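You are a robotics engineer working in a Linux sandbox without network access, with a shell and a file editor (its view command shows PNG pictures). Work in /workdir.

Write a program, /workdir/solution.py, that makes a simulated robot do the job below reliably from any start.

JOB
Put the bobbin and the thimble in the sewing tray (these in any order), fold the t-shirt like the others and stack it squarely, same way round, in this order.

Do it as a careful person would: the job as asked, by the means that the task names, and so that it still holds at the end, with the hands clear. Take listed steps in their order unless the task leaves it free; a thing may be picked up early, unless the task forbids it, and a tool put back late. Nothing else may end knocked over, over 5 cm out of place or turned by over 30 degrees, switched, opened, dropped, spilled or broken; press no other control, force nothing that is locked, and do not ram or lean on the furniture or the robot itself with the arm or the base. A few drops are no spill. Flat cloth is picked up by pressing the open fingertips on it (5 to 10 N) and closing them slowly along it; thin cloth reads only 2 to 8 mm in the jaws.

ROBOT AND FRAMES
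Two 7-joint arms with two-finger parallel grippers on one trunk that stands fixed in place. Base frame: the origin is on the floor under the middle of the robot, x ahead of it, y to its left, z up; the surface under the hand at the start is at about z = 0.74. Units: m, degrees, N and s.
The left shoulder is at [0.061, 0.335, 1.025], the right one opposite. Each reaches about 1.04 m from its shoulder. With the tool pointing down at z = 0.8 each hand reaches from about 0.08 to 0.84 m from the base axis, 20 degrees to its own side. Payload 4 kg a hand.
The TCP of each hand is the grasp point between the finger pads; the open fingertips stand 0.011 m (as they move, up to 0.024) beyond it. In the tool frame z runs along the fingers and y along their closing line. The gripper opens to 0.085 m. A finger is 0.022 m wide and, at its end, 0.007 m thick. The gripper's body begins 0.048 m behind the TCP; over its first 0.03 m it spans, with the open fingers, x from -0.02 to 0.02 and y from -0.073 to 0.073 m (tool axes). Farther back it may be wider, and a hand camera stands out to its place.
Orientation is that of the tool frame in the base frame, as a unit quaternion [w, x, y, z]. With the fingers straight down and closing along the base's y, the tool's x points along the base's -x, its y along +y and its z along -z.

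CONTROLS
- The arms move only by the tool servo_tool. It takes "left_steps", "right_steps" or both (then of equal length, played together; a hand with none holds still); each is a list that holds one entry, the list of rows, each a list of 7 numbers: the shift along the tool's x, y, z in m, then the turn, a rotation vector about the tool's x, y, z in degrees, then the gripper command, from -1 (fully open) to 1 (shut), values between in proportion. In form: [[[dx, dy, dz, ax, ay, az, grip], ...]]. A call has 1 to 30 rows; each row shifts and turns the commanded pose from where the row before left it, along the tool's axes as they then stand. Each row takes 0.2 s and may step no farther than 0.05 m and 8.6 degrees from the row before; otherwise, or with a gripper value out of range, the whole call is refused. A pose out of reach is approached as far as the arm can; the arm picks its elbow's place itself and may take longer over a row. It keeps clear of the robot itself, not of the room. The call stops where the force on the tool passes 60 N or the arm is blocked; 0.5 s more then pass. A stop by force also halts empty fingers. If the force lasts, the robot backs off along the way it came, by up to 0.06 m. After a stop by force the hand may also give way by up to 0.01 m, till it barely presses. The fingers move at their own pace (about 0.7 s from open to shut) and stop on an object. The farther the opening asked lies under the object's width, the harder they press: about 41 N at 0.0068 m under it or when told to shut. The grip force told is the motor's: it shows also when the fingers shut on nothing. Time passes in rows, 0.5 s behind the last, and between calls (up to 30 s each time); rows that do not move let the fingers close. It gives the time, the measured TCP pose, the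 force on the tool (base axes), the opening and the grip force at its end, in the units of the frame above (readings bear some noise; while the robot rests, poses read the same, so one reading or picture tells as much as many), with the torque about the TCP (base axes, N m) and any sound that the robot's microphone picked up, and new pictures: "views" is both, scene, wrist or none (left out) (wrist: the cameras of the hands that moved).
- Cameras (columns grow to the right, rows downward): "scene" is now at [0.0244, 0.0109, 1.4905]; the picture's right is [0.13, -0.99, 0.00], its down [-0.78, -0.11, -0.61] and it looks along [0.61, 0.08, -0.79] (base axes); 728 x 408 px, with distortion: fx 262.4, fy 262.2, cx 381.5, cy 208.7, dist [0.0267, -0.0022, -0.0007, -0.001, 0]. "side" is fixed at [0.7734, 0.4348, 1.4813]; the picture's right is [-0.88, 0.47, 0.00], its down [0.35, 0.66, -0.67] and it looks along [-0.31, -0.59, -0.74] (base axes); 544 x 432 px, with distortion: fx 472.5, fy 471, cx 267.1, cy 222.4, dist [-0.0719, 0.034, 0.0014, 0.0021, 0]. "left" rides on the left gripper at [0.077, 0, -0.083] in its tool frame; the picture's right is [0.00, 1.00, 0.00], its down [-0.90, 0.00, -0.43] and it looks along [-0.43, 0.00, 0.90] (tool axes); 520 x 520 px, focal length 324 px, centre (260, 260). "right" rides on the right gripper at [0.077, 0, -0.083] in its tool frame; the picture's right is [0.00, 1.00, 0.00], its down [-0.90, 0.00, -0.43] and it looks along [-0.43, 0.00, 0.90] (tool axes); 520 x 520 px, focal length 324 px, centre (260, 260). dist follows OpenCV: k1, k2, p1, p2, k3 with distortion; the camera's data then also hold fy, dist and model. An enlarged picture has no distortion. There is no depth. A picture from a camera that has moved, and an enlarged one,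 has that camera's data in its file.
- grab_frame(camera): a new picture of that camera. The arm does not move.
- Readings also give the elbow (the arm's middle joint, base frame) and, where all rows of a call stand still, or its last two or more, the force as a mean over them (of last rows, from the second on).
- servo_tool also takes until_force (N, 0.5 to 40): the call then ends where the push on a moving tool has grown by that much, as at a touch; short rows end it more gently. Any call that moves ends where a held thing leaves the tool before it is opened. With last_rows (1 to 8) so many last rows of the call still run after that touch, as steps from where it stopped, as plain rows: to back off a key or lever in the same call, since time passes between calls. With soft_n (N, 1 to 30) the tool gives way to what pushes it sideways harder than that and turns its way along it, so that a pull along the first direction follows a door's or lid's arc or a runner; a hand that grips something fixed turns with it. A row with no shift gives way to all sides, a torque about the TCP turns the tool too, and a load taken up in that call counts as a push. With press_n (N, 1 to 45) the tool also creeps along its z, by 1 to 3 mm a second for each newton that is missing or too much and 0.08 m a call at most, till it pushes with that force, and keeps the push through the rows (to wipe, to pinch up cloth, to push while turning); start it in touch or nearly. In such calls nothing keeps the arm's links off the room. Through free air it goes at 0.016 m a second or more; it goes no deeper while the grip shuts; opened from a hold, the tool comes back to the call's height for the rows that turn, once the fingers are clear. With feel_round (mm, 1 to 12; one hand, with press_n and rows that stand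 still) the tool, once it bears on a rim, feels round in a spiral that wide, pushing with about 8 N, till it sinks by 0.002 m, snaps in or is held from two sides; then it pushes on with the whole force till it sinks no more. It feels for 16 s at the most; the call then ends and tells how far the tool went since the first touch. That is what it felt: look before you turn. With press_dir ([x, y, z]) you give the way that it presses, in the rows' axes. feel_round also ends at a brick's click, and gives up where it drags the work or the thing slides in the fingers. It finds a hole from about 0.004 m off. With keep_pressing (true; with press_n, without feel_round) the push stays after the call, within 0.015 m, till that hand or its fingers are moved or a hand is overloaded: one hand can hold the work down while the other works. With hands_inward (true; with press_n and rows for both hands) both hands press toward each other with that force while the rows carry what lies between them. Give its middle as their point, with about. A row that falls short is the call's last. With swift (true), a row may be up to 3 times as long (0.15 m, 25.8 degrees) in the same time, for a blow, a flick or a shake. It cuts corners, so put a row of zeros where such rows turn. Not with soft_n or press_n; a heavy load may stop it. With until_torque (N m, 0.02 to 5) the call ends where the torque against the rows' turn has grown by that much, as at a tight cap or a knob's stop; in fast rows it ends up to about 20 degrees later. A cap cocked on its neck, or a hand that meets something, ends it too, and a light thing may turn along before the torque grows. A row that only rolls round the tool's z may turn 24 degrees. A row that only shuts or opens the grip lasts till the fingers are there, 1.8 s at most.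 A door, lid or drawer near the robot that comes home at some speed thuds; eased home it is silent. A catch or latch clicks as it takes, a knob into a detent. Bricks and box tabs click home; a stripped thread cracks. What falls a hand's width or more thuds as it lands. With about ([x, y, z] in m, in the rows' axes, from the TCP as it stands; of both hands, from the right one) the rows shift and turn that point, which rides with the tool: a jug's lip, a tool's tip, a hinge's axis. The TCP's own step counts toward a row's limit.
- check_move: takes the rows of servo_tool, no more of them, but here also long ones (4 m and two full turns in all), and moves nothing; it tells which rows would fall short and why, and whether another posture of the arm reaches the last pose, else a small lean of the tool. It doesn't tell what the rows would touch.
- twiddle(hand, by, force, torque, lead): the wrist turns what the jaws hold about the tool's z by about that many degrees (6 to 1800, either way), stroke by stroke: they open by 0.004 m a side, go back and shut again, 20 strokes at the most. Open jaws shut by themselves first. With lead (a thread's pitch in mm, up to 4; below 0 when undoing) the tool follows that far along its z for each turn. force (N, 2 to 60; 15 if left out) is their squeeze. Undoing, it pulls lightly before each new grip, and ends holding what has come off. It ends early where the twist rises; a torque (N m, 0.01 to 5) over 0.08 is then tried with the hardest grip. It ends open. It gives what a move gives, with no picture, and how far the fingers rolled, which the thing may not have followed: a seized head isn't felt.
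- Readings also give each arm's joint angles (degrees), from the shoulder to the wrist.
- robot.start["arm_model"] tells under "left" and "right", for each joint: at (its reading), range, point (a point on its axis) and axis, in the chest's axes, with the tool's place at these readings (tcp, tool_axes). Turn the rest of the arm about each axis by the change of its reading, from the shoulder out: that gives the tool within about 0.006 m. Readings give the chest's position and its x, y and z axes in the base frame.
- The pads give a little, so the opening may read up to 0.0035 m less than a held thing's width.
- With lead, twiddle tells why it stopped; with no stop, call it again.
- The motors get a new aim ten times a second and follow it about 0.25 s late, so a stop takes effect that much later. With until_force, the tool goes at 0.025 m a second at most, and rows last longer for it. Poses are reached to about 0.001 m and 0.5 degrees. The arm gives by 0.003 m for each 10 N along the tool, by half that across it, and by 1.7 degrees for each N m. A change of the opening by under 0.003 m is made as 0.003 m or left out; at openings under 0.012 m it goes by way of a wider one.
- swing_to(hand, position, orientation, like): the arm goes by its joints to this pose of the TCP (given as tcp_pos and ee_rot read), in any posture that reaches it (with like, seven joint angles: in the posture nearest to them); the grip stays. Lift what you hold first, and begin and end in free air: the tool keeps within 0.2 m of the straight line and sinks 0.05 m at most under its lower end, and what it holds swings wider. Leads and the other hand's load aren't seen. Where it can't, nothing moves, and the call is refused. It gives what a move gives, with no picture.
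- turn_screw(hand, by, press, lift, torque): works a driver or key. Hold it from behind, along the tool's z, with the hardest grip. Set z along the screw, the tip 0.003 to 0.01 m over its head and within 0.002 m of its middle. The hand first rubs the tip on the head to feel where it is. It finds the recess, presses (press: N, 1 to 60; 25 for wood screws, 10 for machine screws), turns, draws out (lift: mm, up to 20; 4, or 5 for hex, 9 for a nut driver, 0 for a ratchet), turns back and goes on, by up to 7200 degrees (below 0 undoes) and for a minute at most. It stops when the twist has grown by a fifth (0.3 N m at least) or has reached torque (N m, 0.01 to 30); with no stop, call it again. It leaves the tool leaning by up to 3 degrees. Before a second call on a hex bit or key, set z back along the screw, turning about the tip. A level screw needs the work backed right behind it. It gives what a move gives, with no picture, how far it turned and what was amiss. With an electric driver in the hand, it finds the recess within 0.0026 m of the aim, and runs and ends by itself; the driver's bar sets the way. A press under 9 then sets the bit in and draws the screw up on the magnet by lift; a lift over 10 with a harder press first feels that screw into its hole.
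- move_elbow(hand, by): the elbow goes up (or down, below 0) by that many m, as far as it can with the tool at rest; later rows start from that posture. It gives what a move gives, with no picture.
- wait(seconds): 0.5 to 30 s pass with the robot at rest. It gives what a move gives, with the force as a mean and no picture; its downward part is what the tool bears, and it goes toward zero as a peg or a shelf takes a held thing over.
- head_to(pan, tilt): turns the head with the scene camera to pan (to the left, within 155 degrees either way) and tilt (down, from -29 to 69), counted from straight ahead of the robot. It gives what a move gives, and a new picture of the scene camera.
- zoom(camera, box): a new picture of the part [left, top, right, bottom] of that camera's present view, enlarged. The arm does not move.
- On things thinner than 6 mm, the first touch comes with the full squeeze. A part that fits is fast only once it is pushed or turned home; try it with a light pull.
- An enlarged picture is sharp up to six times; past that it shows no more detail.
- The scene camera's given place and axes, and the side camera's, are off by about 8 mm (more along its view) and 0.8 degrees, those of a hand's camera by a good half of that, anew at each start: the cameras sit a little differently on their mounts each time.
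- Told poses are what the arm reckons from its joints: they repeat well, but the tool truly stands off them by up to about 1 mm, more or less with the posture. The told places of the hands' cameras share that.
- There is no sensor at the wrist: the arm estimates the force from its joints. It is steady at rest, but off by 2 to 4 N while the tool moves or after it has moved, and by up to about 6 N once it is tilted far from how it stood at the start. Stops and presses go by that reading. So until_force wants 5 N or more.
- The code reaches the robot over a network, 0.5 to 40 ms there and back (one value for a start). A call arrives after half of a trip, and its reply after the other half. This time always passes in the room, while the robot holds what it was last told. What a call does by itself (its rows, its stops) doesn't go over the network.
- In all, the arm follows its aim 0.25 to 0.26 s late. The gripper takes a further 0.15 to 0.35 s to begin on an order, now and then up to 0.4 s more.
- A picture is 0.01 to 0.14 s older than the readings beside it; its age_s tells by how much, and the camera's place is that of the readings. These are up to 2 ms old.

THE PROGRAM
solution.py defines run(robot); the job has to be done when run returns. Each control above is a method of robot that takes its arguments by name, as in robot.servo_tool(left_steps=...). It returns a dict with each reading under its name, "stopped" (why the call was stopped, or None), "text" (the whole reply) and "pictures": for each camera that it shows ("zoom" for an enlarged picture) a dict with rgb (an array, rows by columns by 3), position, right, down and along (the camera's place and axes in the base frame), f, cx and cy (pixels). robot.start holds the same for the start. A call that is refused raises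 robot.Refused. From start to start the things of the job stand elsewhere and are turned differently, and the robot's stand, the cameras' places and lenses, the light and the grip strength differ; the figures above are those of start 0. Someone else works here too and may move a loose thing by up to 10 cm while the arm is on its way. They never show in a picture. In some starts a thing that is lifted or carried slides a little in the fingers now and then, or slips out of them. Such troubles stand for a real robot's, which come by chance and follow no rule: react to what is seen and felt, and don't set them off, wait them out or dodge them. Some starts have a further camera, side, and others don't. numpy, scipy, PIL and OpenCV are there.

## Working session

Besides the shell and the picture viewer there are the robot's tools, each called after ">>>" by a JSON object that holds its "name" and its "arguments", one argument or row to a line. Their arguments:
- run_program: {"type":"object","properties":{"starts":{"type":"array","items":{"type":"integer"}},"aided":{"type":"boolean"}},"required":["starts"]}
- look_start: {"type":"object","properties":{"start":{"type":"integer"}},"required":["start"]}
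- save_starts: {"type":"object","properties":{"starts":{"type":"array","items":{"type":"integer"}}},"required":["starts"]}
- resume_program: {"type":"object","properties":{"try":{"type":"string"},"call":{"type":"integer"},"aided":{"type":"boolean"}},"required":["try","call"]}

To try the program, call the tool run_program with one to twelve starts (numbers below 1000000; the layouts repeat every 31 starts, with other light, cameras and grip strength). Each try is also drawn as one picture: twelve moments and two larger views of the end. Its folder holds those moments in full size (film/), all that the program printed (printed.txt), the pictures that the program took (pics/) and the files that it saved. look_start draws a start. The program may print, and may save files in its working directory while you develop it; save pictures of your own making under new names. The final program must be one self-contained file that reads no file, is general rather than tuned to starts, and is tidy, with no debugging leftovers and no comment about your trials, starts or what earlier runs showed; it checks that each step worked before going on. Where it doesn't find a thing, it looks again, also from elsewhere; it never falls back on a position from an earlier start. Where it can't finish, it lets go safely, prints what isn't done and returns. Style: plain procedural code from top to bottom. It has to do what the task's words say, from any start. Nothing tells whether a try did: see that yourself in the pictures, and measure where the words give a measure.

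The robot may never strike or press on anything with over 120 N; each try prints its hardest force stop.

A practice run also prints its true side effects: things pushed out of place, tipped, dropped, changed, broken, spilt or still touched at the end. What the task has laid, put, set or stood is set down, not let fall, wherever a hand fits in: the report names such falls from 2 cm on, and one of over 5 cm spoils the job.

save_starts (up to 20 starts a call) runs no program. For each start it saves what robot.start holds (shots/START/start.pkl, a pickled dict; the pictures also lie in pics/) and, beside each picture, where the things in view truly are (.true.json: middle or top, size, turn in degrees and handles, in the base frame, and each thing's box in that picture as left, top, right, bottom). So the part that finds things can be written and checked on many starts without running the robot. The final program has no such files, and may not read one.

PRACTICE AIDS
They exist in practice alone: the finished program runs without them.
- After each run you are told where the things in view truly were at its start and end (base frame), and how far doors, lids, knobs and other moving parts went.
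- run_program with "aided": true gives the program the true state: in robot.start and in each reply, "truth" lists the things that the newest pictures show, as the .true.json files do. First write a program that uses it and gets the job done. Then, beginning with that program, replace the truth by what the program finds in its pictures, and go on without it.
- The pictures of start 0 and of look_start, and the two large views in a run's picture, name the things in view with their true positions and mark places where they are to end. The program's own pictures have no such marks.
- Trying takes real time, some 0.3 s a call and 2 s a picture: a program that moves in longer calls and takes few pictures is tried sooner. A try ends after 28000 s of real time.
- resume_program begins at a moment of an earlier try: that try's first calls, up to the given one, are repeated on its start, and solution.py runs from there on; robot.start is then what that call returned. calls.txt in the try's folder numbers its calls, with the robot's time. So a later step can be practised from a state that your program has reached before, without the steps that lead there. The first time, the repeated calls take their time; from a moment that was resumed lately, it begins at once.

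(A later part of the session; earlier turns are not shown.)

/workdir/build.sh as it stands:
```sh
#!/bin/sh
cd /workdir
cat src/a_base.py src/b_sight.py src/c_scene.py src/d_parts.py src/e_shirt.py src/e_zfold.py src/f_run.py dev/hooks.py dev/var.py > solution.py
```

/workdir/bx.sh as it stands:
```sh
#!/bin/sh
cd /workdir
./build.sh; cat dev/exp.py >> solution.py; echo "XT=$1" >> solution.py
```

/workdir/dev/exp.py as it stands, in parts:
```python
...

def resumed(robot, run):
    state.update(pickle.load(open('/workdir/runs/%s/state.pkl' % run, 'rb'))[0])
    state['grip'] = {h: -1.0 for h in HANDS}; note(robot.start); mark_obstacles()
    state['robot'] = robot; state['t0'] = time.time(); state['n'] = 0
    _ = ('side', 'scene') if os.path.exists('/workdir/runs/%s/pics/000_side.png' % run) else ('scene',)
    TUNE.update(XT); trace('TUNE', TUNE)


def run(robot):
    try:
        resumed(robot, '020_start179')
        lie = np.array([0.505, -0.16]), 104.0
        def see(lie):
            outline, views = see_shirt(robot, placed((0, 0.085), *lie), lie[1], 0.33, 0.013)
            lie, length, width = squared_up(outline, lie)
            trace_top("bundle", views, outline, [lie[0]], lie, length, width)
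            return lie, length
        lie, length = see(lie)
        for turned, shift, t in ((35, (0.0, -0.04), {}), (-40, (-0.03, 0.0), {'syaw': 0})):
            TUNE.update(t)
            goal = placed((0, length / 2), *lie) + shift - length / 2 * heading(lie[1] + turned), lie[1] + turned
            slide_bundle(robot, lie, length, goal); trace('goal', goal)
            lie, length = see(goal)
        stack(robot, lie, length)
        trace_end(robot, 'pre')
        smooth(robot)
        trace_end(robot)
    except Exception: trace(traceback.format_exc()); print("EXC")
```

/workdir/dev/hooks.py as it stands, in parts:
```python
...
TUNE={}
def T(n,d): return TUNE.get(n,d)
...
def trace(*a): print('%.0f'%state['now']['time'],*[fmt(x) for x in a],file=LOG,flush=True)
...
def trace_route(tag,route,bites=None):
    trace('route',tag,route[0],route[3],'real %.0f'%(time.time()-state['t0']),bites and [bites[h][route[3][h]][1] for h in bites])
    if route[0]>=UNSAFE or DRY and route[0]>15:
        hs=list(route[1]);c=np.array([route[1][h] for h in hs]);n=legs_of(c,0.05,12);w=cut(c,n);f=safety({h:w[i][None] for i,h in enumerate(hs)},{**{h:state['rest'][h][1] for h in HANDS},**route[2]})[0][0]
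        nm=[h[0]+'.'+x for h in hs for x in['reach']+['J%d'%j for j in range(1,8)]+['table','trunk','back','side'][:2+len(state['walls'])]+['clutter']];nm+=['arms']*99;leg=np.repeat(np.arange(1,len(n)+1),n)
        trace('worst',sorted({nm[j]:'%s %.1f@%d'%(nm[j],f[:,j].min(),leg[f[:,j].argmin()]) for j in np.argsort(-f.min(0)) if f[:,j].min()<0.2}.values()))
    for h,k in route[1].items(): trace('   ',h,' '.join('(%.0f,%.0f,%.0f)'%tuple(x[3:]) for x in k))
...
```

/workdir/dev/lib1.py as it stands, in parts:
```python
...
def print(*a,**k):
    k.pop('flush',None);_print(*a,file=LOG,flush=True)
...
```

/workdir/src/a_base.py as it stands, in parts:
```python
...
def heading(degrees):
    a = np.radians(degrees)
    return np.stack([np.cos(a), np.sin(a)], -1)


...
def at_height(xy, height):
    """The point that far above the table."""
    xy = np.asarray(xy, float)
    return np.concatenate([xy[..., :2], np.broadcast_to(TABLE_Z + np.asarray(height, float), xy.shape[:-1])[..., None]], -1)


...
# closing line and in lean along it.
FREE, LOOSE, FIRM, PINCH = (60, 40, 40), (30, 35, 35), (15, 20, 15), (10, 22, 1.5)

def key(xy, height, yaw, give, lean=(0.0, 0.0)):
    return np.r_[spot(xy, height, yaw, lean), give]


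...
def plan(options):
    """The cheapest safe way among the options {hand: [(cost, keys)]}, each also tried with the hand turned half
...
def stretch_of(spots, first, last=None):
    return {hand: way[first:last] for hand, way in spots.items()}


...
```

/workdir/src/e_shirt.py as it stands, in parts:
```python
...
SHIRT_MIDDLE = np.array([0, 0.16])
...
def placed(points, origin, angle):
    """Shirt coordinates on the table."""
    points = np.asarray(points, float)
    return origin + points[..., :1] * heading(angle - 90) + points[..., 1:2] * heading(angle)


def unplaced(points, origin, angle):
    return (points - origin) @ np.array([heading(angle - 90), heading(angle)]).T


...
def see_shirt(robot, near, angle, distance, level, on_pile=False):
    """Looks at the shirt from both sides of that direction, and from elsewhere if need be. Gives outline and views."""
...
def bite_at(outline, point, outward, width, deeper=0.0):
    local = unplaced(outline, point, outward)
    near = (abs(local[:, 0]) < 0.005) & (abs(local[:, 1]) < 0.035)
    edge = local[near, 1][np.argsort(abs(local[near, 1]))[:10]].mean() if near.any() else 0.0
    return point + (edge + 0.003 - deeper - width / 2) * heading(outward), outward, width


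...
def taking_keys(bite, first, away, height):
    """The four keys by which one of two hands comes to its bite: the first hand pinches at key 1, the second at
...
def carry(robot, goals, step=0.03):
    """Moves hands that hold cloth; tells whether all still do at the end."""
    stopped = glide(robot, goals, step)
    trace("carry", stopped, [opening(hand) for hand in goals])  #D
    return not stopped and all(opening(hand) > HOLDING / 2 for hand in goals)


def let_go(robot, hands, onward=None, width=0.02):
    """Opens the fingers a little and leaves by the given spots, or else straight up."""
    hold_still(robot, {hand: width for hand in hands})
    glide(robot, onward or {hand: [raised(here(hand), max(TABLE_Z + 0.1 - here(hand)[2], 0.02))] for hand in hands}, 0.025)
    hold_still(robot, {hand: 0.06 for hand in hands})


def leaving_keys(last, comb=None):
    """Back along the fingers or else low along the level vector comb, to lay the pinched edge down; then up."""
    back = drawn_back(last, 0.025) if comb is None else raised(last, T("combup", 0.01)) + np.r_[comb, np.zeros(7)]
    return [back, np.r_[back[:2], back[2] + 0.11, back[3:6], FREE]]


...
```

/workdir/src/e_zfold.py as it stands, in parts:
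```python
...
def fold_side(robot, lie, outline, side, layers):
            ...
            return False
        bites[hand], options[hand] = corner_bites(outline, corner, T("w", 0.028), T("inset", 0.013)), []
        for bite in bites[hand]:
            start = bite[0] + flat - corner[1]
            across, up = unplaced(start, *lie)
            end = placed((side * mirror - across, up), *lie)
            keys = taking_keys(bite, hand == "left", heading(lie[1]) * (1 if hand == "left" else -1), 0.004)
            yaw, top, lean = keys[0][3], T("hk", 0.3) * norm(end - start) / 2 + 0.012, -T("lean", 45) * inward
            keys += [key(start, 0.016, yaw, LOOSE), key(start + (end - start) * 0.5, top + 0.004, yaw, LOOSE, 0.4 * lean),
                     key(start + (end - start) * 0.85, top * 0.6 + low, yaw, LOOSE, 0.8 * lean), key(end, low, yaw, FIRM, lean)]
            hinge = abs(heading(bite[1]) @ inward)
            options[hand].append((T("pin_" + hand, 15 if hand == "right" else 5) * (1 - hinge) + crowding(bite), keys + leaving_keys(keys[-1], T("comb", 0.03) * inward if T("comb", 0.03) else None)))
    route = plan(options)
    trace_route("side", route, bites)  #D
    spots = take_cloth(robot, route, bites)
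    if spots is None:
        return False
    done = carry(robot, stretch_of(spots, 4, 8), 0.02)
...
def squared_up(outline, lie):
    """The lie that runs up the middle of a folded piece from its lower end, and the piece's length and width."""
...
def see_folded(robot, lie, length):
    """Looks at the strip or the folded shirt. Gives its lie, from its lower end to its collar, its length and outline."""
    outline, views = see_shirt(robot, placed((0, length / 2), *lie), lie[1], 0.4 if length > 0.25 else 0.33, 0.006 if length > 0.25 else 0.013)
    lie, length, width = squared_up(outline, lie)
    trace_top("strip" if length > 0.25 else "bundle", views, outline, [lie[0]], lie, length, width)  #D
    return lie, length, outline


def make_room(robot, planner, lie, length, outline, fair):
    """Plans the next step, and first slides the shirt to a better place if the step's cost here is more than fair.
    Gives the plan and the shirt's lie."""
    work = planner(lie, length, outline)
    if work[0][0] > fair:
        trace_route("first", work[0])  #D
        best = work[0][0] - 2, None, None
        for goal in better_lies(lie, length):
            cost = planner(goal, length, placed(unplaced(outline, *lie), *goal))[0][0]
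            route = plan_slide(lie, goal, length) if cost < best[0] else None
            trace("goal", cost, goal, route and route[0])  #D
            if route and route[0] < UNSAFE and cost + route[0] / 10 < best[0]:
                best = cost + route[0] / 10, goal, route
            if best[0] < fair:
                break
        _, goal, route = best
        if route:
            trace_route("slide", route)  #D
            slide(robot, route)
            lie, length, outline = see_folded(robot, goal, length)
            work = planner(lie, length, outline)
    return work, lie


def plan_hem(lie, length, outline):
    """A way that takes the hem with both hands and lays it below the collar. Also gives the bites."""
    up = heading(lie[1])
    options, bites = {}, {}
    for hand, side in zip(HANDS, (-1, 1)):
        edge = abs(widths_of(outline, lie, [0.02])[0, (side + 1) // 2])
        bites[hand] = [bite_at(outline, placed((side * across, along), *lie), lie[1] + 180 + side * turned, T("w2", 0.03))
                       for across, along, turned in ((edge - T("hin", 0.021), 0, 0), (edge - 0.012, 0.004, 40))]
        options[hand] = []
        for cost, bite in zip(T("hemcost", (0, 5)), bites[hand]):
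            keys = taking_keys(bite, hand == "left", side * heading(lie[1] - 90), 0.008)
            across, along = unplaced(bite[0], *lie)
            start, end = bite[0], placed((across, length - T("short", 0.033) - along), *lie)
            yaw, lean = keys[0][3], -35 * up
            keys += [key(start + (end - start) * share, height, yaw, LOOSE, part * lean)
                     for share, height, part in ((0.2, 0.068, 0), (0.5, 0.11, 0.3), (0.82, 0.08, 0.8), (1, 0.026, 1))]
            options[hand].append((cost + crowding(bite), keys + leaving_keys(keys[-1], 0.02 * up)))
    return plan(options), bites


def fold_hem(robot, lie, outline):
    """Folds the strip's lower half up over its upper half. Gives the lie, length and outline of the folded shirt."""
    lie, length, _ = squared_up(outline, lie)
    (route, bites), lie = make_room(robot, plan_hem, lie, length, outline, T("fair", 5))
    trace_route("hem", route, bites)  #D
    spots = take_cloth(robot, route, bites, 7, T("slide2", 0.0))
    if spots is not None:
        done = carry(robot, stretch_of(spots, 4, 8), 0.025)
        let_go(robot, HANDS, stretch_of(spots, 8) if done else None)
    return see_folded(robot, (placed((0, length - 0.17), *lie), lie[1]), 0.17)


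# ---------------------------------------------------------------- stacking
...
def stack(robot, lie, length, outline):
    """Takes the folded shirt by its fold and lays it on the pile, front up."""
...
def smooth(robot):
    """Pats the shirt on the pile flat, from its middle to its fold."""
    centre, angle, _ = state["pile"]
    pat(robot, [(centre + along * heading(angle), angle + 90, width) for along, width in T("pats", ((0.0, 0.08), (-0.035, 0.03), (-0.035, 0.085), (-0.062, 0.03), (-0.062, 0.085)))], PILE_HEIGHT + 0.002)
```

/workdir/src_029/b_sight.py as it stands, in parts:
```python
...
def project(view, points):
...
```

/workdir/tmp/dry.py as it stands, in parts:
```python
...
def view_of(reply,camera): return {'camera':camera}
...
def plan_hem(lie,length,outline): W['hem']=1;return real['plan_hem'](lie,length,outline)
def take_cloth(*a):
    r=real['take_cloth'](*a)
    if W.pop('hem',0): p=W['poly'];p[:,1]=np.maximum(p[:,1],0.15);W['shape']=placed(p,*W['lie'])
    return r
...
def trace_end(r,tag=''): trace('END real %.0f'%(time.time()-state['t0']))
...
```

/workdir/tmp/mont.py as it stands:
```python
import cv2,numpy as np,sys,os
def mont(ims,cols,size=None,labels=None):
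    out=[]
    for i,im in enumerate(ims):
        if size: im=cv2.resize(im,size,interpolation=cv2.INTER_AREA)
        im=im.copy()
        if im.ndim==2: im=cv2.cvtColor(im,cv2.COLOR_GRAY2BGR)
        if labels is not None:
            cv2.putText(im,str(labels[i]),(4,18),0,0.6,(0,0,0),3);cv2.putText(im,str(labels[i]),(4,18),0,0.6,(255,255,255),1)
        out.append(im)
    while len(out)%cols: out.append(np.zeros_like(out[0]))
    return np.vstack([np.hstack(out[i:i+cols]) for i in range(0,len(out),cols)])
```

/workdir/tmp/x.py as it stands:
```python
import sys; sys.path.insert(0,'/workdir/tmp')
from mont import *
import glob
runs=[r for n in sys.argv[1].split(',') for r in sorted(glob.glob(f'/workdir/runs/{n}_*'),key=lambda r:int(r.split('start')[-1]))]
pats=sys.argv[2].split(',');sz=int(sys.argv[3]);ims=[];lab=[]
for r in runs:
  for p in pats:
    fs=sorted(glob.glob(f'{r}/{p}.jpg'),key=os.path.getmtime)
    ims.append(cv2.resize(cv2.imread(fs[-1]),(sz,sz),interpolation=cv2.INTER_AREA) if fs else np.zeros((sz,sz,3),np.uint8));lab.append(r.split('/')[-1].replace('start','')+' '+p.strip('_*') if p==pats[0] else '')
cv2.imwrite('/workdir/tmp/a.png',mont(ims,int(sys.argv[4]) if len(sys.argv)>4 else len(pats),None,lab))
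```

```bash
cd /workdir && for n in 0 13 28 1 4 10 12 18 23 30; do echo "== $n $(grep -h -E '^[0-9]+ (strip|goal)' runs/029_start$n/log.txt | cut -c1-70 | tr '\n' '|')"; grep -A8 'route hem' runs/029_start$n/log.txt | grep -E "route hem|^[0-9]+ +(left|right)|pinch" | sed 's/real [0-9]*//; s/\[.*\]//' | cut -c1-175; done; python3 tmp/x.py 029 'strip_*' 250 6
```

```text
== 0 333 goal 2.453 ([ 0.649 -0.11 ] 109.8)|
274 route hem 9.515 {'left': 0, 'right': 0}  (249.1 249.1)
274     left (158,1,-1) (159,2,-1) (159,9,-3) (138,6,8) (142,-6,4) (163,-4,-21) (165,-1,-36) (166,3,-42) (176,2,-39) (183,-5,-55)
274     right (-206,-6,-1) (-204,-7,-1) (-202,-15,-1) (-203,-13,6) (-208,-34,17) (-200,-25,6) (-199,-12,-10) (-199,-3,-15) (-191,-1,-13) (-173,11,-26)
298 pinch left  0.0041 24.3
307 pinch right  0.0041 9.8
== 13 310 goal 9.61 ([ 0.574 -0.18 ] 109.8)|370 strip ([ 0.551 -0.187] 102.4) 0.3311 0.1281 top 0.783|
370 route hem 8.09 {'left': 0, 'right': 0}  (282.4 282.4)
370     left (13,5,-7) (13,1,0) (19,4,9) (14,21,1) (15,23,1) (19,20,-11) (23,11,-25) (31,8,-21) (30,9,-19) (33,17,-18)
370     right (-168,-9,5) (-167,-7,2) (-164,-17,3) (-166,-5,-1) (-158,-8,-2) (-154,-7,-8) (-155,-7,-14) (-154,-6,-12) (-152,-5,-10) (-144,3,-12)
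400 pinch left  0.0036 28.9
406 pinch right  0.0036 28.5
433     right (-166,-11,43) (-166,-14,53) (-166,-14,53) (-165,1,28) (-167,3,-2) (-148,3,-1) (-111,3,0) (-74,1,0) (-74,4,1) (-74,15,5) (-74,22,7) (-74,17,4) (-74,16,4) (-77,27,
== 28 338 goal 2.876 ([ 0.458 -0.272] 102.3)|
278 route hem 4.634 {'left': 1, 'right': 0}  (207.8 247.8)
278     left (118,3,-9) (118,3,-7) (116,9,-5) (115,8,-5) (121,3,-1) (120,1,-8) (115,-6,-24) (113,-8,-30) (112,-6,-29) (108,-8,-30)
278     right (-203,-1,-0) (-203,-1,-0) (-203,-4,-0) (-203,-6,2) (-204,-10,2) (-206,-13,-5) (-203,-21,-22) (-202,-22,-28) (-200,-20,-25) (-198,-22,-26)
304 pinch left  0.0032 9.9
309 pinch right  0.0049 21.9
338     right (-277,30,50) (-209,24,44) (-209,25,47) (-213,17,27) (-200,32,15) (-168,31,28) (-143,11,7) (-112,9,-4) (-112,10,-5) (-112,10,-4) (-112,9,-4) (-112,11,-4) (-112,11
== 1 310 goal 13.44 ([ 0.571 -0.222] 61.66)|365 strip ([ 0.612 -0.247] 75.65) 0.3226 0.1458 top 0.773|425 goal 5.071 ([ 0.69  -0.098] 101.7)|
365 route hem 14.92 {'left': 2, 'right': 0}  (165.6 255.6)
365     left (256,5,-7) (257,-2,-10) (257,2,-6) (258,5,-6) (259,3,-9) (260,-3,-25) (268,4,-47) (261,5,-48) (260,-1,-43) (260,-3,-42)
365     right (-194,-0,0) (-194,-0,0) (-194,-1,0) (-194,-5,1) (-191,-5,1) (-185,1,-5) (-175,18,-24) (-177,22,-20) (-187,20,-12) (-190,22,-9)
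390 pinch left  0.0036 9
398 pinch right  0.0036 7.8
== 4 281 goal 18.23 ([ 0.613 -0.185] 38.1)|338 strip ([ 0.668 -0.225] 59.1) 0.2825 0.1405 top 0.788|388 goal 3.056 ([ 0.778 -0.133] 86.1)|
338 route hem 13.2 {'left': 0, 'right': 0}  (239.1 239.1)
338     left (148,14,-8) (149,11,-7) (148,13,-6) (152,27,-19) (157,7,-12) (158,1,-22) (154,-2,-34) (151,0,-35) (150,2,-32) (152,4,-35)
338     right (-213,7,-4) (-212,6,-2) (-212,-2,-3) (-211,-4,3) (-210,-0,21) (-211,10,5) (-209,22,-8) (-207,28,-11) (-205,31,-10) (-199,36,-13)
356 pinch left  0.0023 35.8
366 pinch right  0.0035 9.6
== 10 317 goal 14.19 ([ 0.645 -0.421] 69.7)|
374 route hem 22.05 {'left': 1, 'right': 0}  (230.5 270.5)
374     left (138,31,-36) (138,36,-33) (138,31,-37) (138,30,-37) (136,28,-30) (130,25,-23) (122,12,-24) (129,10,-39) (116,14,-35) (110,16,-39)
374     right (-178,11,-4) (-178,10,-3) (-179,0,-1) (-180,-1,-0) (-180,-0,1) (-183,1,-7) (-187,1,-7) (-172,6,-27) (-155,5,-23) (-147,9,-24)
398 pinch left  0.004 12.6
406 pinch right  0.0044 11.9
431     right (-200,15,41) (-200,19,52) (-200,19,52) (-200,9,26) (-200,-0,0) (-171,-0,-0) (-114,-0,-2) (-57,4,2) (-57,4,3) (-57,12,8) (-57,19,11) (-57,20,10) (-57,15,6) (-60,2
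== 12 279 goal 26.91 ([ 0.623 -0.168] 29.79)|336 strip ([ 0.7   -0.228] 63.26) 0.2973 0.1604 top 0.786|
336 route hem 17 {'left': 0, 'right': 1}  (243.3 283.3)
336     left (153,12,-11) (153,13,-6) (156,12,-9) (163,9,-13) (164,9,-15) (164,1,-28) (159,-2,-36) (155,-1,-35) (153,1,-32) (153,3,-33)
336     right (-167,11,1) (-167,10,1) (-168,0,6) (-167,-0,-0) (-165,5,5) (-159,15,2) (-160,29,-9) (-164,34,-6) (-165,36,-3) (-166,38,-2)
360 pinch left  0.0032 7.6
368 pinch right  0.0035 9
392     right (-198,14,42) (-198,17,52) (-198,17,52) (-198,10,28) (-199,25,11) (-184,18,11) (-146,7,7) (-107,1,-0) (-107,4,-1) (-107,14,-4) (-107,27,-8) (-107,24,-8) (-107,23,
== 18 290 goal 21.22 ([ 0.642 -0.148] 70.23)|
290 route hem 22.63 {'left': 2, 'right': 0}  (217.6 307.6)
290     left (131,15,-32) (128,19,-24) (126,25,-19) (126,25,-19) (125,25,-11) (126,30,15) (124,29,-14) (130,18,-20) (136,17,-21) (134,23,-25)
290     right (-73,17,10) (-129,11,22) (-139,3,7) (-142,3,2) (-133,-3,10) (-126,6,16) (-152,4,-15) (-155,-7,-13) (-157,-5,-13) (-160,1,-17)
343 pinch left  0.0023 36.7
348 pinch right  0.002 36.9
369     right (-152,-21,39) (-152,-26,49) (-152,-26,49) (-152,-13,24) (-152,0,-0) (-142,0,-0) (-122,0,-0) (-102,0,0) (-102,4,-1) (-102,14,-3) (-102,25,-5) (-102,19,-4) (-102,1
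== 23 316 goal 13.9 ([ 0.593 -0.201] 53.76)|404 goal 0.9783 ([ 0.661 -0.147] 101.8)|
316 route hem 17.72 {'left': 2, 'right': 0}  (216.7 306.7)
316     left (304,21,-27) (306,20,-27) (303,21,-25) (301,23,-24) (304,15,-21) (305,11,-17) (309,16,-22) (318,16,-27) (320,17,-25) (328,24,-29)
316     right (-143,23,3) (-143,22,5) (-143,13,4) (-141,11,9) (-129,8,5) (-128,4,9) (-148,2,0) (-150,6,-11) (-150,6,-10) (-161,12,-14)
370 pinch left  0.0036 8.3
378 pinch right  0.0032 6.9
== 30 305 goal 18.92 ([ 0.674 -0.089] 69.25)|
305 route hem 18.92 {'left': 0, 'right': 0}  (249.3 249.3)
305     left (163,7,-10) (159,9,-3) (159,18,-8) (169,8,-29) (170,6,-11) (152,-12,-32) (158,13,-37) (156,-13,-36) (153,-7,-39) (152,-10,-40)
305     right (-199,4,12) (-199,3,13) (-200,-8,19) (-209,-5,3) (-214,-5,22) (-199,5,14) (-200,21,-2) (-195,24,0) (-180,21,11) (-164,22,14)
347 pinch left  0.004 30.5
356 pinch right  0.0029 7.4
378     right (-199,11,44) (-199,18,52) (-199,18,52) (-200,5,24) (-201,20,14) (-179,17,11) (-130,9,8) (-80,9,1) (-80,7,1) (-80,15,3) (-80,28,5) (-80,29,6) (-80,27,5) (-82,37,6
```

```bash
cd /workdir && for n in 13 1 18 0; do grep -h "^[0-9]* side1" runs/029_start$n/log.txt | cut -c1-200; t=$(grep -h "^[0-9]* side1" runs/029_start$n/log.txt | cut -d' ' -f1); awk -v t=$t '$2<=t+0.6{l=$0} END{print l}' runs/029_start$n/calls.txt; done
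python3 - <<'E'
p='dev/exp.py';s=open(p).read()
s=s[s.index('def resumed'):s.index('def run(robot)')]
s=s.replace("def resumed(robot, run):\n","""def resumed(robot, runs):
    run = runs[min(runs, key=lambda t: abs(t - robot.start['time']))]
    L = open('/workdir/runs/%s/log.txt' % run).read()
""").replace("    TUNE.update(XT); trace('TUNE', TUNE)","""    TUNE.update(XT); trace('TUNE', run, TUNE)
    import re
    m = [x for x in re.findall(r'(\\d+) (?:flat|side-1|side1|strip|bundle) \\(+\\[([^\\]]*)\\] (\\S+?)\\)', L) if float(x[0]) < robot.start['time'] + 2][-1]
    return np.array(m[1].split(), float), float(m[2])""")
s+='''def plan_hem(lie, length, outline):
    up = heading(lie[1])
    bite = bite_at(outline, lie[0], lie[1] + 180, T("w2", 0.03))
    across, along = unplaced(bite[0], *lie)
    start, end = bite[0], placed((across, length - T("short", 0.033) - along), *lie)
    yaw, lean = bite[1] + 90, -T("hlean", 35) * up
    keys = taking_keys(bite, True, up, 0.008)[:2]
    keys += [key(start + (end - start) * share, height * T("hh", 1), yaw, (3, 15, 30), part * lean)
             for share, height, part in ((0.2, 0.068, 0), (0.5, 0.11, 0.3), (0.82, 0.08, 0.8), (1, 0.026, 1))]
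    return plan({"right": [(0, keys + leaving_keys(keys[-1], 0.02 * up))]}), {"right": [bite]}


def run(robot):
    try:
        lie = resumed(robot, RUNS)
        outline, views = see_shirt(robot, placed(SHIRT_MIDDLE, *lie), lie[1], 0.4, 0.006)
        lie, length, _ = squared_up(outline, lie)
        route, bites = plan_hem(lie, length, outline)
        trace_route("hem", route, bites)
        spots = take_cloth(robot, route, bites, 7)
        for k in (2, 3, 4, 5):
            carry(robot, stretch_of(spots, k, k + 1), 0.025)
            v = view_of(robot.start, 'scene'); u = project(v, at_height(placed((0, 0.15), *lie), 0.04))
            cv2.imwrite('m%d.jpg' % k, robot.zoom(camera='scene', box=[int(u[0] - 60), int(u[1] - 60), int(u[0] + 60), int(u[1] + 60)])['pictures']['zoom']['rgb'][..., ::-1])
        let_go(robot, ["right"], stretch_of(spots, 6))
        lie, length, outline = see_folded(robot, (placed((0, length - 0.17), *lie), lie[1]), 0.17)
        if T("stack", 1):
            stack(robot, lie, length, outline)
            smooth(robot)
            trace_end(robot)
    except Exception: trace(traceback.format_exc()); print("EXC")
'''
open(p,'w').write(s)
E
```

```text
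310 side1 (([ 0.457 -0.17 ] 64.83) 0.006439 [[-0.084 -0.081 -0.077 -0.072 -0.066 -0.063 -0.058] [ 0.041  0.039  0.049  0.057  0.058  0.06   0.064]]) top 0.784
115 309.6 s servo_tool
310 side1 (([ 0.749 -0.261] 118.8) 0.005083 [[-0.073 -0.073 -0.081 -0.083 -0.081 -0.077 -0.078] [ 0.06   0.047  0.056  0.057  0.054  0.06   0.069]]) top 0.773
132 309.7 s servo_tool
290 side1 (([ 0.766 -0.236] 130.9) 0.008098 [[-0.083 -0.087 -0.091 -0.086 -0.081 -0.078 -0.085] [ 0.045  0.05   0.056  0.053  0.057  0.065  0.077]]) top 0.778
115 290.5 s servo_tool
274 side1 (([ 0.51  -0.268] 68.38) 0.004354 [[-0.084 -0.082 -0.084 -0.082 -0.08  -0.083 -0.078] [ 0.061  0.056  0.047  0.047  0.045  0.05   0.055]]) top 0.786
109 274.0 s servo_tool
```

```bash
cd /workdir && echo "RUNS={309.6:'029_start13',309.7:'029_start1',290.5:'029_start18',274.0:'029_start0'}" >> dev/exp.py && ./bx.sh "{}"
```

```text
(no output)
```

>>> {"name": "resume_program", "arguments": {
  "try": "029_start18",
  "call": 115,
  "aided": true
}}

```text
start 18: the program ran to its end; ended at 313 s after 12 calls; force stops 0; side effects: baby tee is still touched; picture: runs/030_start18/film.png
truly, at the start (base frame, m): bobbin middle [0.451, -0.216, 0.759], turned -38.0 degrees; tee tray top [0.46, 0.06, 0.744], turned -146.0 degrees; thimble middle [0.482, -0.108, 0.751], turned 141.0 degrees; baby t-shirt middle [0.607, -0.162, 0.763], its own corners (two of the hem, then the upper outer ends) [[0.668, -0.203, 0.775], [0.518, -0.225, 0.742], [0.58, -0.069, 0.741], [0.685, -0.184, 0.767]], the middle of its top edge [0.679, -0.199, 0.742], 25% lying open; folded baby t-shirt middle [0.544, -0.389, 0.77], turned -100.0 degrees; folded baby t-shirt middle [0.553, -0.394, 0.75], turned -103.0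 degrees; end cheek middle [0.569, 0.225, 0.771], turned 0.0 degrees; sewing tray middle [0.46, 0.06, 0.754], turned -146.0 degrees; reel divider middle [0.531, 0.24, 0.771], turned 0.0 degrees; reel divider middle [0.493, 0.24, 0.771], turned 0.0 degrees; end cheek middle [0.455, 0.225, 0.771], turned 0.0 degrees; reel divider middle [0.607, 0.24, 0.771], turned 0.0 degrees; upright holder middle [0.512, 0.24, 0.747], turned 0.0 degrees; reel divider middle [0.417, 0.24, 0.771], turned 0.0 degrees; dispenser board middle [0.581, 0.425, 0.75], turned -90.0 degrees; rod knob middle [0.417, 0.425, 0.759], turned -180.0 degrees
truly, at the end (base frame, m): bobbin middle [0.44, 0.045, 0.763], turned -34.0 degrees; tee tray top [0.46, 0.06, 0.744], turned -146.0 degrees; thimble middle [0.486, 0.076, 0.755], turned 144.0 degrees; baby t-shirt middle [0.65, -0.125, 0.753], its own corners (two of the hem, then the upper outer ends) [[0.749, -0.172, 0.81], [0.699, -0.294, 0.75], [0.612, -0.042, 0.751], [0.581, -0.078, 0.762]], the middle of its top edge [0.564, -0.004, 0.747], 48% lying open; folded baby t-shirt middle [0.553, -0.394, 0.75], turned -103.0 degrees; folded baby t-shirt middle [0.544, -0.389, 0.77], turned -100.0 degrees; guide bar middle [0.386, 0.425, 0.764], turned -180.0 degrees; rod knob middle [0.417, 0.425, 0.759], turned -180.0 degrees; reel rod middle [0.45, 0.428, 0.764], turned -180.0 degrees; rod holder middle [0.417, 0.425, 0.752], turned -90.0 degrees; reel divider middle [0.417, 0.24, 0.771], turned 0.0 degrees; dispenser board middle [0.581, 0.425, 0.75], turned -90.0 degrees; end cheek middle [0.455, 0.225, 0.771], turned 0.0 degrees; reel divider middle [0.493, 0.24, 0.771], turned 0.0 degrees; reel divider middle [0.531, 0.24, 0.771], turned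 0.0 degrees; sewing tray middle [0.46, 0.06, 0.754], turned -146.0 degrees
EXC
```

>>> {"name": "resume_program", "arguments": {
  "try": "029_start0",
  "call": 109,
  "aided": true
}}

```text
start 0: the program ran to its end; ended at 298 s after 12 calls; force stops 0; side effects: baby tee is still touched; picture: runs/031_start0/film.png
truly, at the start (base frame, m): bobbin middle [0.543, -0.034, 0.759], turned -164.0 degrees; tee tray top [0.632, 0.14, 0.744], turned 0.0 degrees; thimble middle [0.504, 0.032, 0.751], turned 64.0 degrees; baby t-shirt middle [0.728, -0.117, 0.763], its own corners (two of the hem, then the upper outer ends) [[0.775, -0.174, 0.775], [0.625, -0.151, 0.742], [0.73, -0.02, 0.741], [0.797, -0.16, 0.767]], the middle of its top edge [0.786, -0.173, 0.742], 25% lying open; reel divider middle [0.517, 0.29, 0.771], turned 0.0 degrees; end cheek middle [0.555, 0.275, 0.771], turned 0.0 degrees; reel divider middle [0.593, 0.29, 0.771], turned 0.0 degrees; sewing tray middle [0.632, 0.14, 0.754], turned 0.0 degrees; reel divider middle [0.631, 0.29, 0.771], turned 0.0 degrees; upright holder middle [0.612, 0.29, 0.747], turned 0.0 degrees; end cheek middle [0.669, 0.275, 0.771], turned 0.0 degrees; reel divider middle [0.707, 0.29, 0.771], turned 0.0 degrees
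truly, at the end (base frame, m): bobbin middle [0.605, 0.139, 0.763], turned -134.0 degrees; tee tray top [0.632, 0.14, 0.744], turned 0.0 degrees; thimble middle [0.658, 0.139, 0.755], turned 103.0 degrees; baby t-shirt middle [0.552, -0.109, 0.753], its own corners (two of the hem, then the upper outer ends) [[0.537, -0.235, 0.808], [0.464, -0.227, 0.795], [0.596, -0.061, 0.757], [0.558, -0.006, 0.763]], the middle of its top edge [0.628, 0.016, 0.742], 44% lying open; folded baby t-shirt middle [0.737, -0.322, 0.77], turned -83.0 degrees; folded baby t-shirt middle [0.747, -0.314, 0.75], turned -86.0 degrees; guide bar middle [0.486, 0.475, 0.764], turned -180.0 degrees; rod knob middle [0.518, 0.475, 0.759], turned -180.0 degrees; rod holder middle [0.517, 0.475, 0.752], turned -90.0 degrees; reel rod middle [0.55, 0.478, 0.764], turned -180.0 degrees; reel divider middle [0.517, 0.29, 0.771], turned 0.0 degrees; end cheek middle [0.555, 0.275, 0.771], turned 0.0 degrees; sewing tray middle [0.632, 0.14, 0.754], turned 0.0 degrees; reel divider middle [0.593, 0.29, 0.771], turned 0.0 degrees; reel divider middle [0.631, 0.29, 0.771], turned 0.0 degrees; upright holder middle [0.612, 0.29, 0.747], turned 0.0 degrees
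EXC
```

```bash
cd /workdir && tail -4 runs/031_start0/log.txt | cut -c1-200; sed -i "s/v = view_of(robot.start, 'scene');/v = view_of(robot.grab_frame(camera='scene') | {q: state['now'][q] for q in ('left_joint angles', 'right_joint angles')}, 'scene');/" dev/exp.py && ./bx.sh "{}"
```

```text
    shot = reply["pictures"][camera]
           ~~~~~~~~~~~~~~~~~^^^^^^^^
KeyError: 'scene'
```

>>> {"name": "resume_program", "arguments": {
  "try": "029_start18",
  "call": 115
}}

```text
start 18: the program ran to its end; ended at 436 s after 81 calls; force stops 0; side effects: none; picture: runs/032_start18/film.png
truly, at the start (base frame, m): bobbin middle [0.451, -0.216, 0.759], turned -38.0 degrees; tee tray top [0.46, 0.06, 0.744], turned -146.0 degrees; thimble middle [0.482, -0.108, 0.751], turned 141.0 degrees; baby t-shirt middle [0.607, -0.162, 0.763], its own corners (two of the hem, then the upper outer ends) [[0.668, -0.203, 0.775], [0.518, -0.225, 0.742], [0.58, -0.069, 0.741], [0.685, -0.184, 0.767]], the middle of its top edge [0.679, -0.199, 0.742], 25% lying open; folded baby t-shirt middle [0.544, -0.389, 0.77], turned -100.0 degrees; folded baby t-shirt middle [0.553, -0.394, 0.75], turned -103.0 degrees; end cheek middle [0.569, 0.225, 0.771], turned 0.0 degrees; sewing tray middle [0.46, 0.06, 0.754], turned -146.0 degrees; reel divider middle [0.531, 0.24, 0.771], turned 0.0 degrees; reel divider middle [0.493, 0.24, 0.771], turned 0.0 degrees; end cheek middle [0.455, 0.225, 0.771], turned 0.0 degrees; reel divider middle [0.607, 0.24, 0.771], turned 0.0 degrees; upright holder middle [0.512, 0.24, 0.747], turned 0.0 degrees; reel divider middle [0.417, 0.24, 0.771], turned 0.0 degrees; dispenser board middle [0.581, 0.425, 0.75], turned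 -90.0 degrees; rod knob middle [0.417, 0.425, 0.759], turned -180.0 degrees
truly, at the end (base frame, m): bobbin middle [0.44, 0.045, 0.763], turned -34.0 degrees; tee tray top [0.46, 0.06, 0.744], turned -146.0 degrees; thimble middle [0.486, 0.076, 0.755], turned 144.0 degrees; baby t-shirt middle [0.546, -0.381, 0.789], its own corners (two of the hem, then the upper outer ends) [[0.538, -0.361, 0.784], [0.487, -0.361, 0.792], [0.583, -0.381, 0.791], [0.649, -0.322, 0.741]], the middle of its top edge [0.612, -0.424, 0.782], 36% lying open; folded baby t-shirt middle [0.544, -0.389, 0.77], turned -100.0 degrees; folded baby t-shirt middle [0.553, -0.394, 0.75], turned -103.0 degrees; guide bar middle [0.386, 0.425, 0.764], turned -180.0 degrees; rod knob middle [0.417, 0.425, 0.759], turned -180.0 degrees; reel rod middle [0.45, 0.428, 0.764], turned -180.0 degrees; rod holder middle [0.417, 0.425, 0.752], turned -90.0 degrees; reel divider middle [0.417, 0.24, 0.771], turned 0.0 degrees; dispenser board middle [0.581, 0.425, 0.75], turned -90.0 degrees; end cheek middle [0.455, 0.225, 0.771], turned 0.0 degrees; reel divider middle [0.493, 0.24, 0.771], turned 0.0 degrees; reel divider middle [0.531, 0.24, 0.771], turned 0.0 degrees; upright holder middle [0.512, 0.24, 0.747], turned 0.0 degrees
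```

>>> {"name": "resume_program", "arguments": {
  "try": "029_start0",
  "call": 109
}}

```text
start 0: the program ran to its end; ended at 425 s after 81 calls; force stops 0; side effects: none; picture: runs/033_start0/film.png
truly, at the start (base frame, m): bobbin middle [0.543, -0.034, 0.759], turned -164.0 degrees; tee tray top [0.632, 0.14, 0.744], turned 0.0 degrees; thimble middle [0.504, 0.032, 0.751], turned 64.0 degrees; baby t-shirt middle [0.728, -0.117, 0.763], its own corners (two of the hem, then the upper outer ends) [[0.775, -0.174, 0.775], [0.625, -0.151, 0.742], [0.73, -0.02, 0.741], [0.797, -0.16, 0.767]], the middle of its top edge [0.786, -0.173, 0.742], 25% lying open; reel divider middle [0.517, 0.29, 0.771], turned 0.0 degrees; end cheek middle [0.555, 0.275, 0.771], turned 0.0 degrees; reel divider middle [0.593, 0.29, 0.771], turned 0.0 degrees; sewing tray middle [0.632, 0.14, 0.754], turned 0.0 degrees; reel divider middle [0.631, 0.29, 0.771], turned 0.0 degrees; upright holder middle [0.612, 0.29, 0.747], turned 0.0 degrees; end cheek middle [0.669, 0.275, 0.771], turned 0.0 degrees; reel divider middle [0.707, 0.29, 0.771], turned 0.0 degrees
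truly, at the end (base frame, m): bobbin middle [0.605, 0.139, 0.763], turned -134.0 degrees; tee tray top [0.632, 0.14, 0.744], turned 0.0 degrees; thimble middle [0.658, 0.139, 0.755], turned 103.0 degrees; baby t-shirt middle [0.732, -0.326, 0.793], its own corners (two of the hem, then the upper outer ends) [[0.757, -0.328, 0.782], [0.72, -0.366, 0.786], [0.768, -0.294, 0.8], [0.775, -0.352, 0.781]], the middle of its top edge [0.833, -0.32, 0.76], 30% lying open; folded baby t-shirt middle [0.737, -0.322, 0.77], turned -83.0 degrees; folded baby t-shirt middle [0.747, -0.314, 0.75], turned -86.0 degrees; guide bar middle [0.486, 0.475, 0.764], turned -180.0 degrees; rod knob middle [0.518, 0.475, 0.759], turned -180.0 degrees; rod holder middle [0.517, 0.475, 0.752], turned -90.0 degrees; reel rod middle [0.55, 0.478, 0.764], turned -180.0 degrees; reel divider middle [0.517, 0.29, 0.771], turned 0.0 degrees; end cheek middle [0.555, 0.275, 0.771], turned 0.0 degrees; reel divider middle [0.593, 0.29, 0.771], turned 0.0 degrees; reel divider middle [0.631, 0.29, 0.771], turned 0.0 degrees; upright holder middle [0.612, 0.29, 0.747], turned 0.0 degrees; dispenser board middle [0.681, 0.475, 0.75], turned -90.0 degrees
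```

```bash
cd /workdir && python3 tmp/x.py 032,033 'm2,m3,m4,m5,bundle_*,end' 280 6; grep -h -E "route|pinch|carry|bundle|scoop|Error" runs/03[23]_*/log.txt | cut -c1-150
```

```text
299 route hem 0 {'right': 0} real 9 (307.5)
312 pinch right [   0.752   -0.254    0.742 -142.442    0.143    0.291] 0.0023 36.8
313 carry None (0.0023)
315 carry None (0.0023)
317 carry None (0.0023)
318 carry None (0.0023)
332 bundle ([ 0.664 -0.151] 123.7) 0.1903 0.1465 top None
332 route first 1015 {'right': 0} real 95 None
332 route slide 0 {'left': 0} real 96 None
373 bundle ([ 0.644 -0.154] 118.2) 0.1898 0.1475 top None
373 route stack 5.793 {'right': 0} real 180 None
387 scooped 0.0066 [   0.623   -0.115    0.762 -151.84   -25.957   48.49 ]
393 carry None (0.0059)
397 carry None (0.0059)
284 route hem 1.162 {'right': 0} real 11 (249.1)
298 pinch right [   0.498   -0.266    0.745 -200.866    0.605    0.122] 0.0041 13.8
299 carry None (0.0037)
301 carry None (0.0037)
302 carry None (0.0037)
304 carry None (0.0037)
323 bundle ([ 0.53  -0.137] 60.83) 0.193 0.134 top None
323 route first 1159 {'right': 0} real 123 None
323 route slide 0 {'left': 0} real 124 None
364 bundle ([ 0.615 -0.141] 113.1) 0.1907 0.1332 top None
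364 route stack 7.28 {'right': 0} real 191 None
377 scooped 0.0048 [   0.597   -0.1      0.762 -156.93   -21.552   50.601]
383 carry None (0.0044)
387 carry None (0.0044)
```

View /workdir/tmp/a.png

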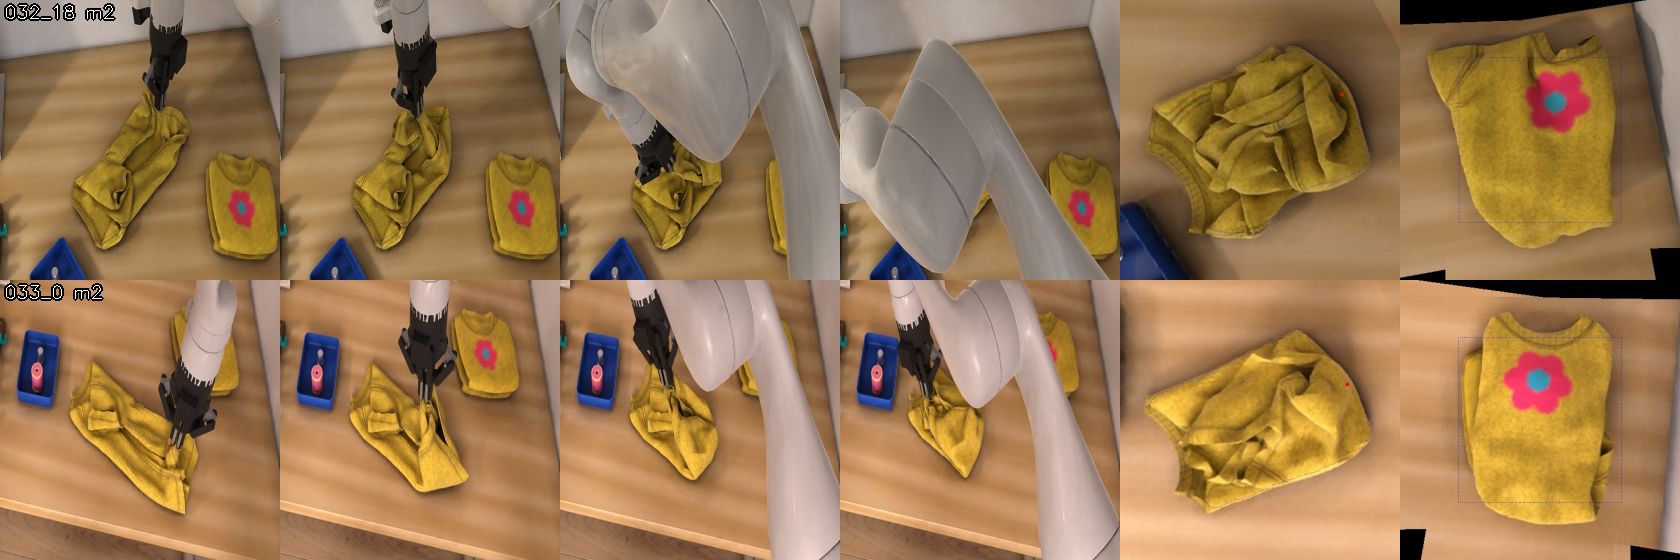

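```bash
cd /workdir && python3 - <<'E'
p='src/e_zfold.py';s=open(p).read()
s=s.replace('''            keys += [key(start + (end - start) * share, height, yaw, LOOSE, part * lean)
''','''            keys += [key(start + (end - start) * share, height, yaw, STEADY, part * lean)
''').replace('T("fair", 5)','T("fair", 12)').replace("work[0][0] - 2, None","work[0][0] - 3, None")
s=s.replace('''key(start, 0.016, yaw, LOOSE), key(start + (end - start) * 0.5, top + 0.004, yaw, LOOSE, 0.4 * lean),
                     key(start + (end - start) * 0.85, top * 0.6 + low, yaw, LOOSE, 0.8 * lean)''','''key(start, 0.016, yaw, STEADY), key(start + (end - start) * 0.5, top + 0.004, yaw, STEADY, 0.4 * lean),
                     key(start + (end - start) * 0.85, top * T("hk2", 0.5) + low, yaw, STEADY, 0.8 * lean)''')
open(p,'w').write(s)
p='src/a_base.py';s=open(p).read()
s=s.replace("FREE, LOOSE, FIRM, PINCH = (60, 40, 40), (30, 35, 35), (15, 20, 15), (10, 22, 1.5)","FREE, LOOSE, STEADY, FIRM, PINCH = (60, 40, 40), (30, 35, 35), (12, 35, 35), (12, 20, 15), (10, 22, 2.5)")
open(p,'w').write(s)
E
cat > dev/var.py <<'E'
def variant(v,known):
    return {'comb':[0,0.02][v%2],'hk':[0.3,0.55,0.8][v//2%3],'phi':[0,-8][v//6%2]}
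E
./build.sh; python3 tmp/dry.py 24 2>&1 | grep -E "route|GIVE|Trace|Error|LIMIT|ARMS|SHORT" | cut -c1-150
```

```text
61 route lay 4.046 {'left': 0, 'right': 0} real 7 None
93 route side 1.849 {'left': 1, 'right': 0} real 11 (-130 190)
117 route side 13.5 {'left': 0, 'right': 1} real 18 (-30.01 10)
141 route hem 7.731 {'left': 0, 'right': 0} real 28 (280 280)
165 route stack 6.55 {'right': 0} real 29 None
```

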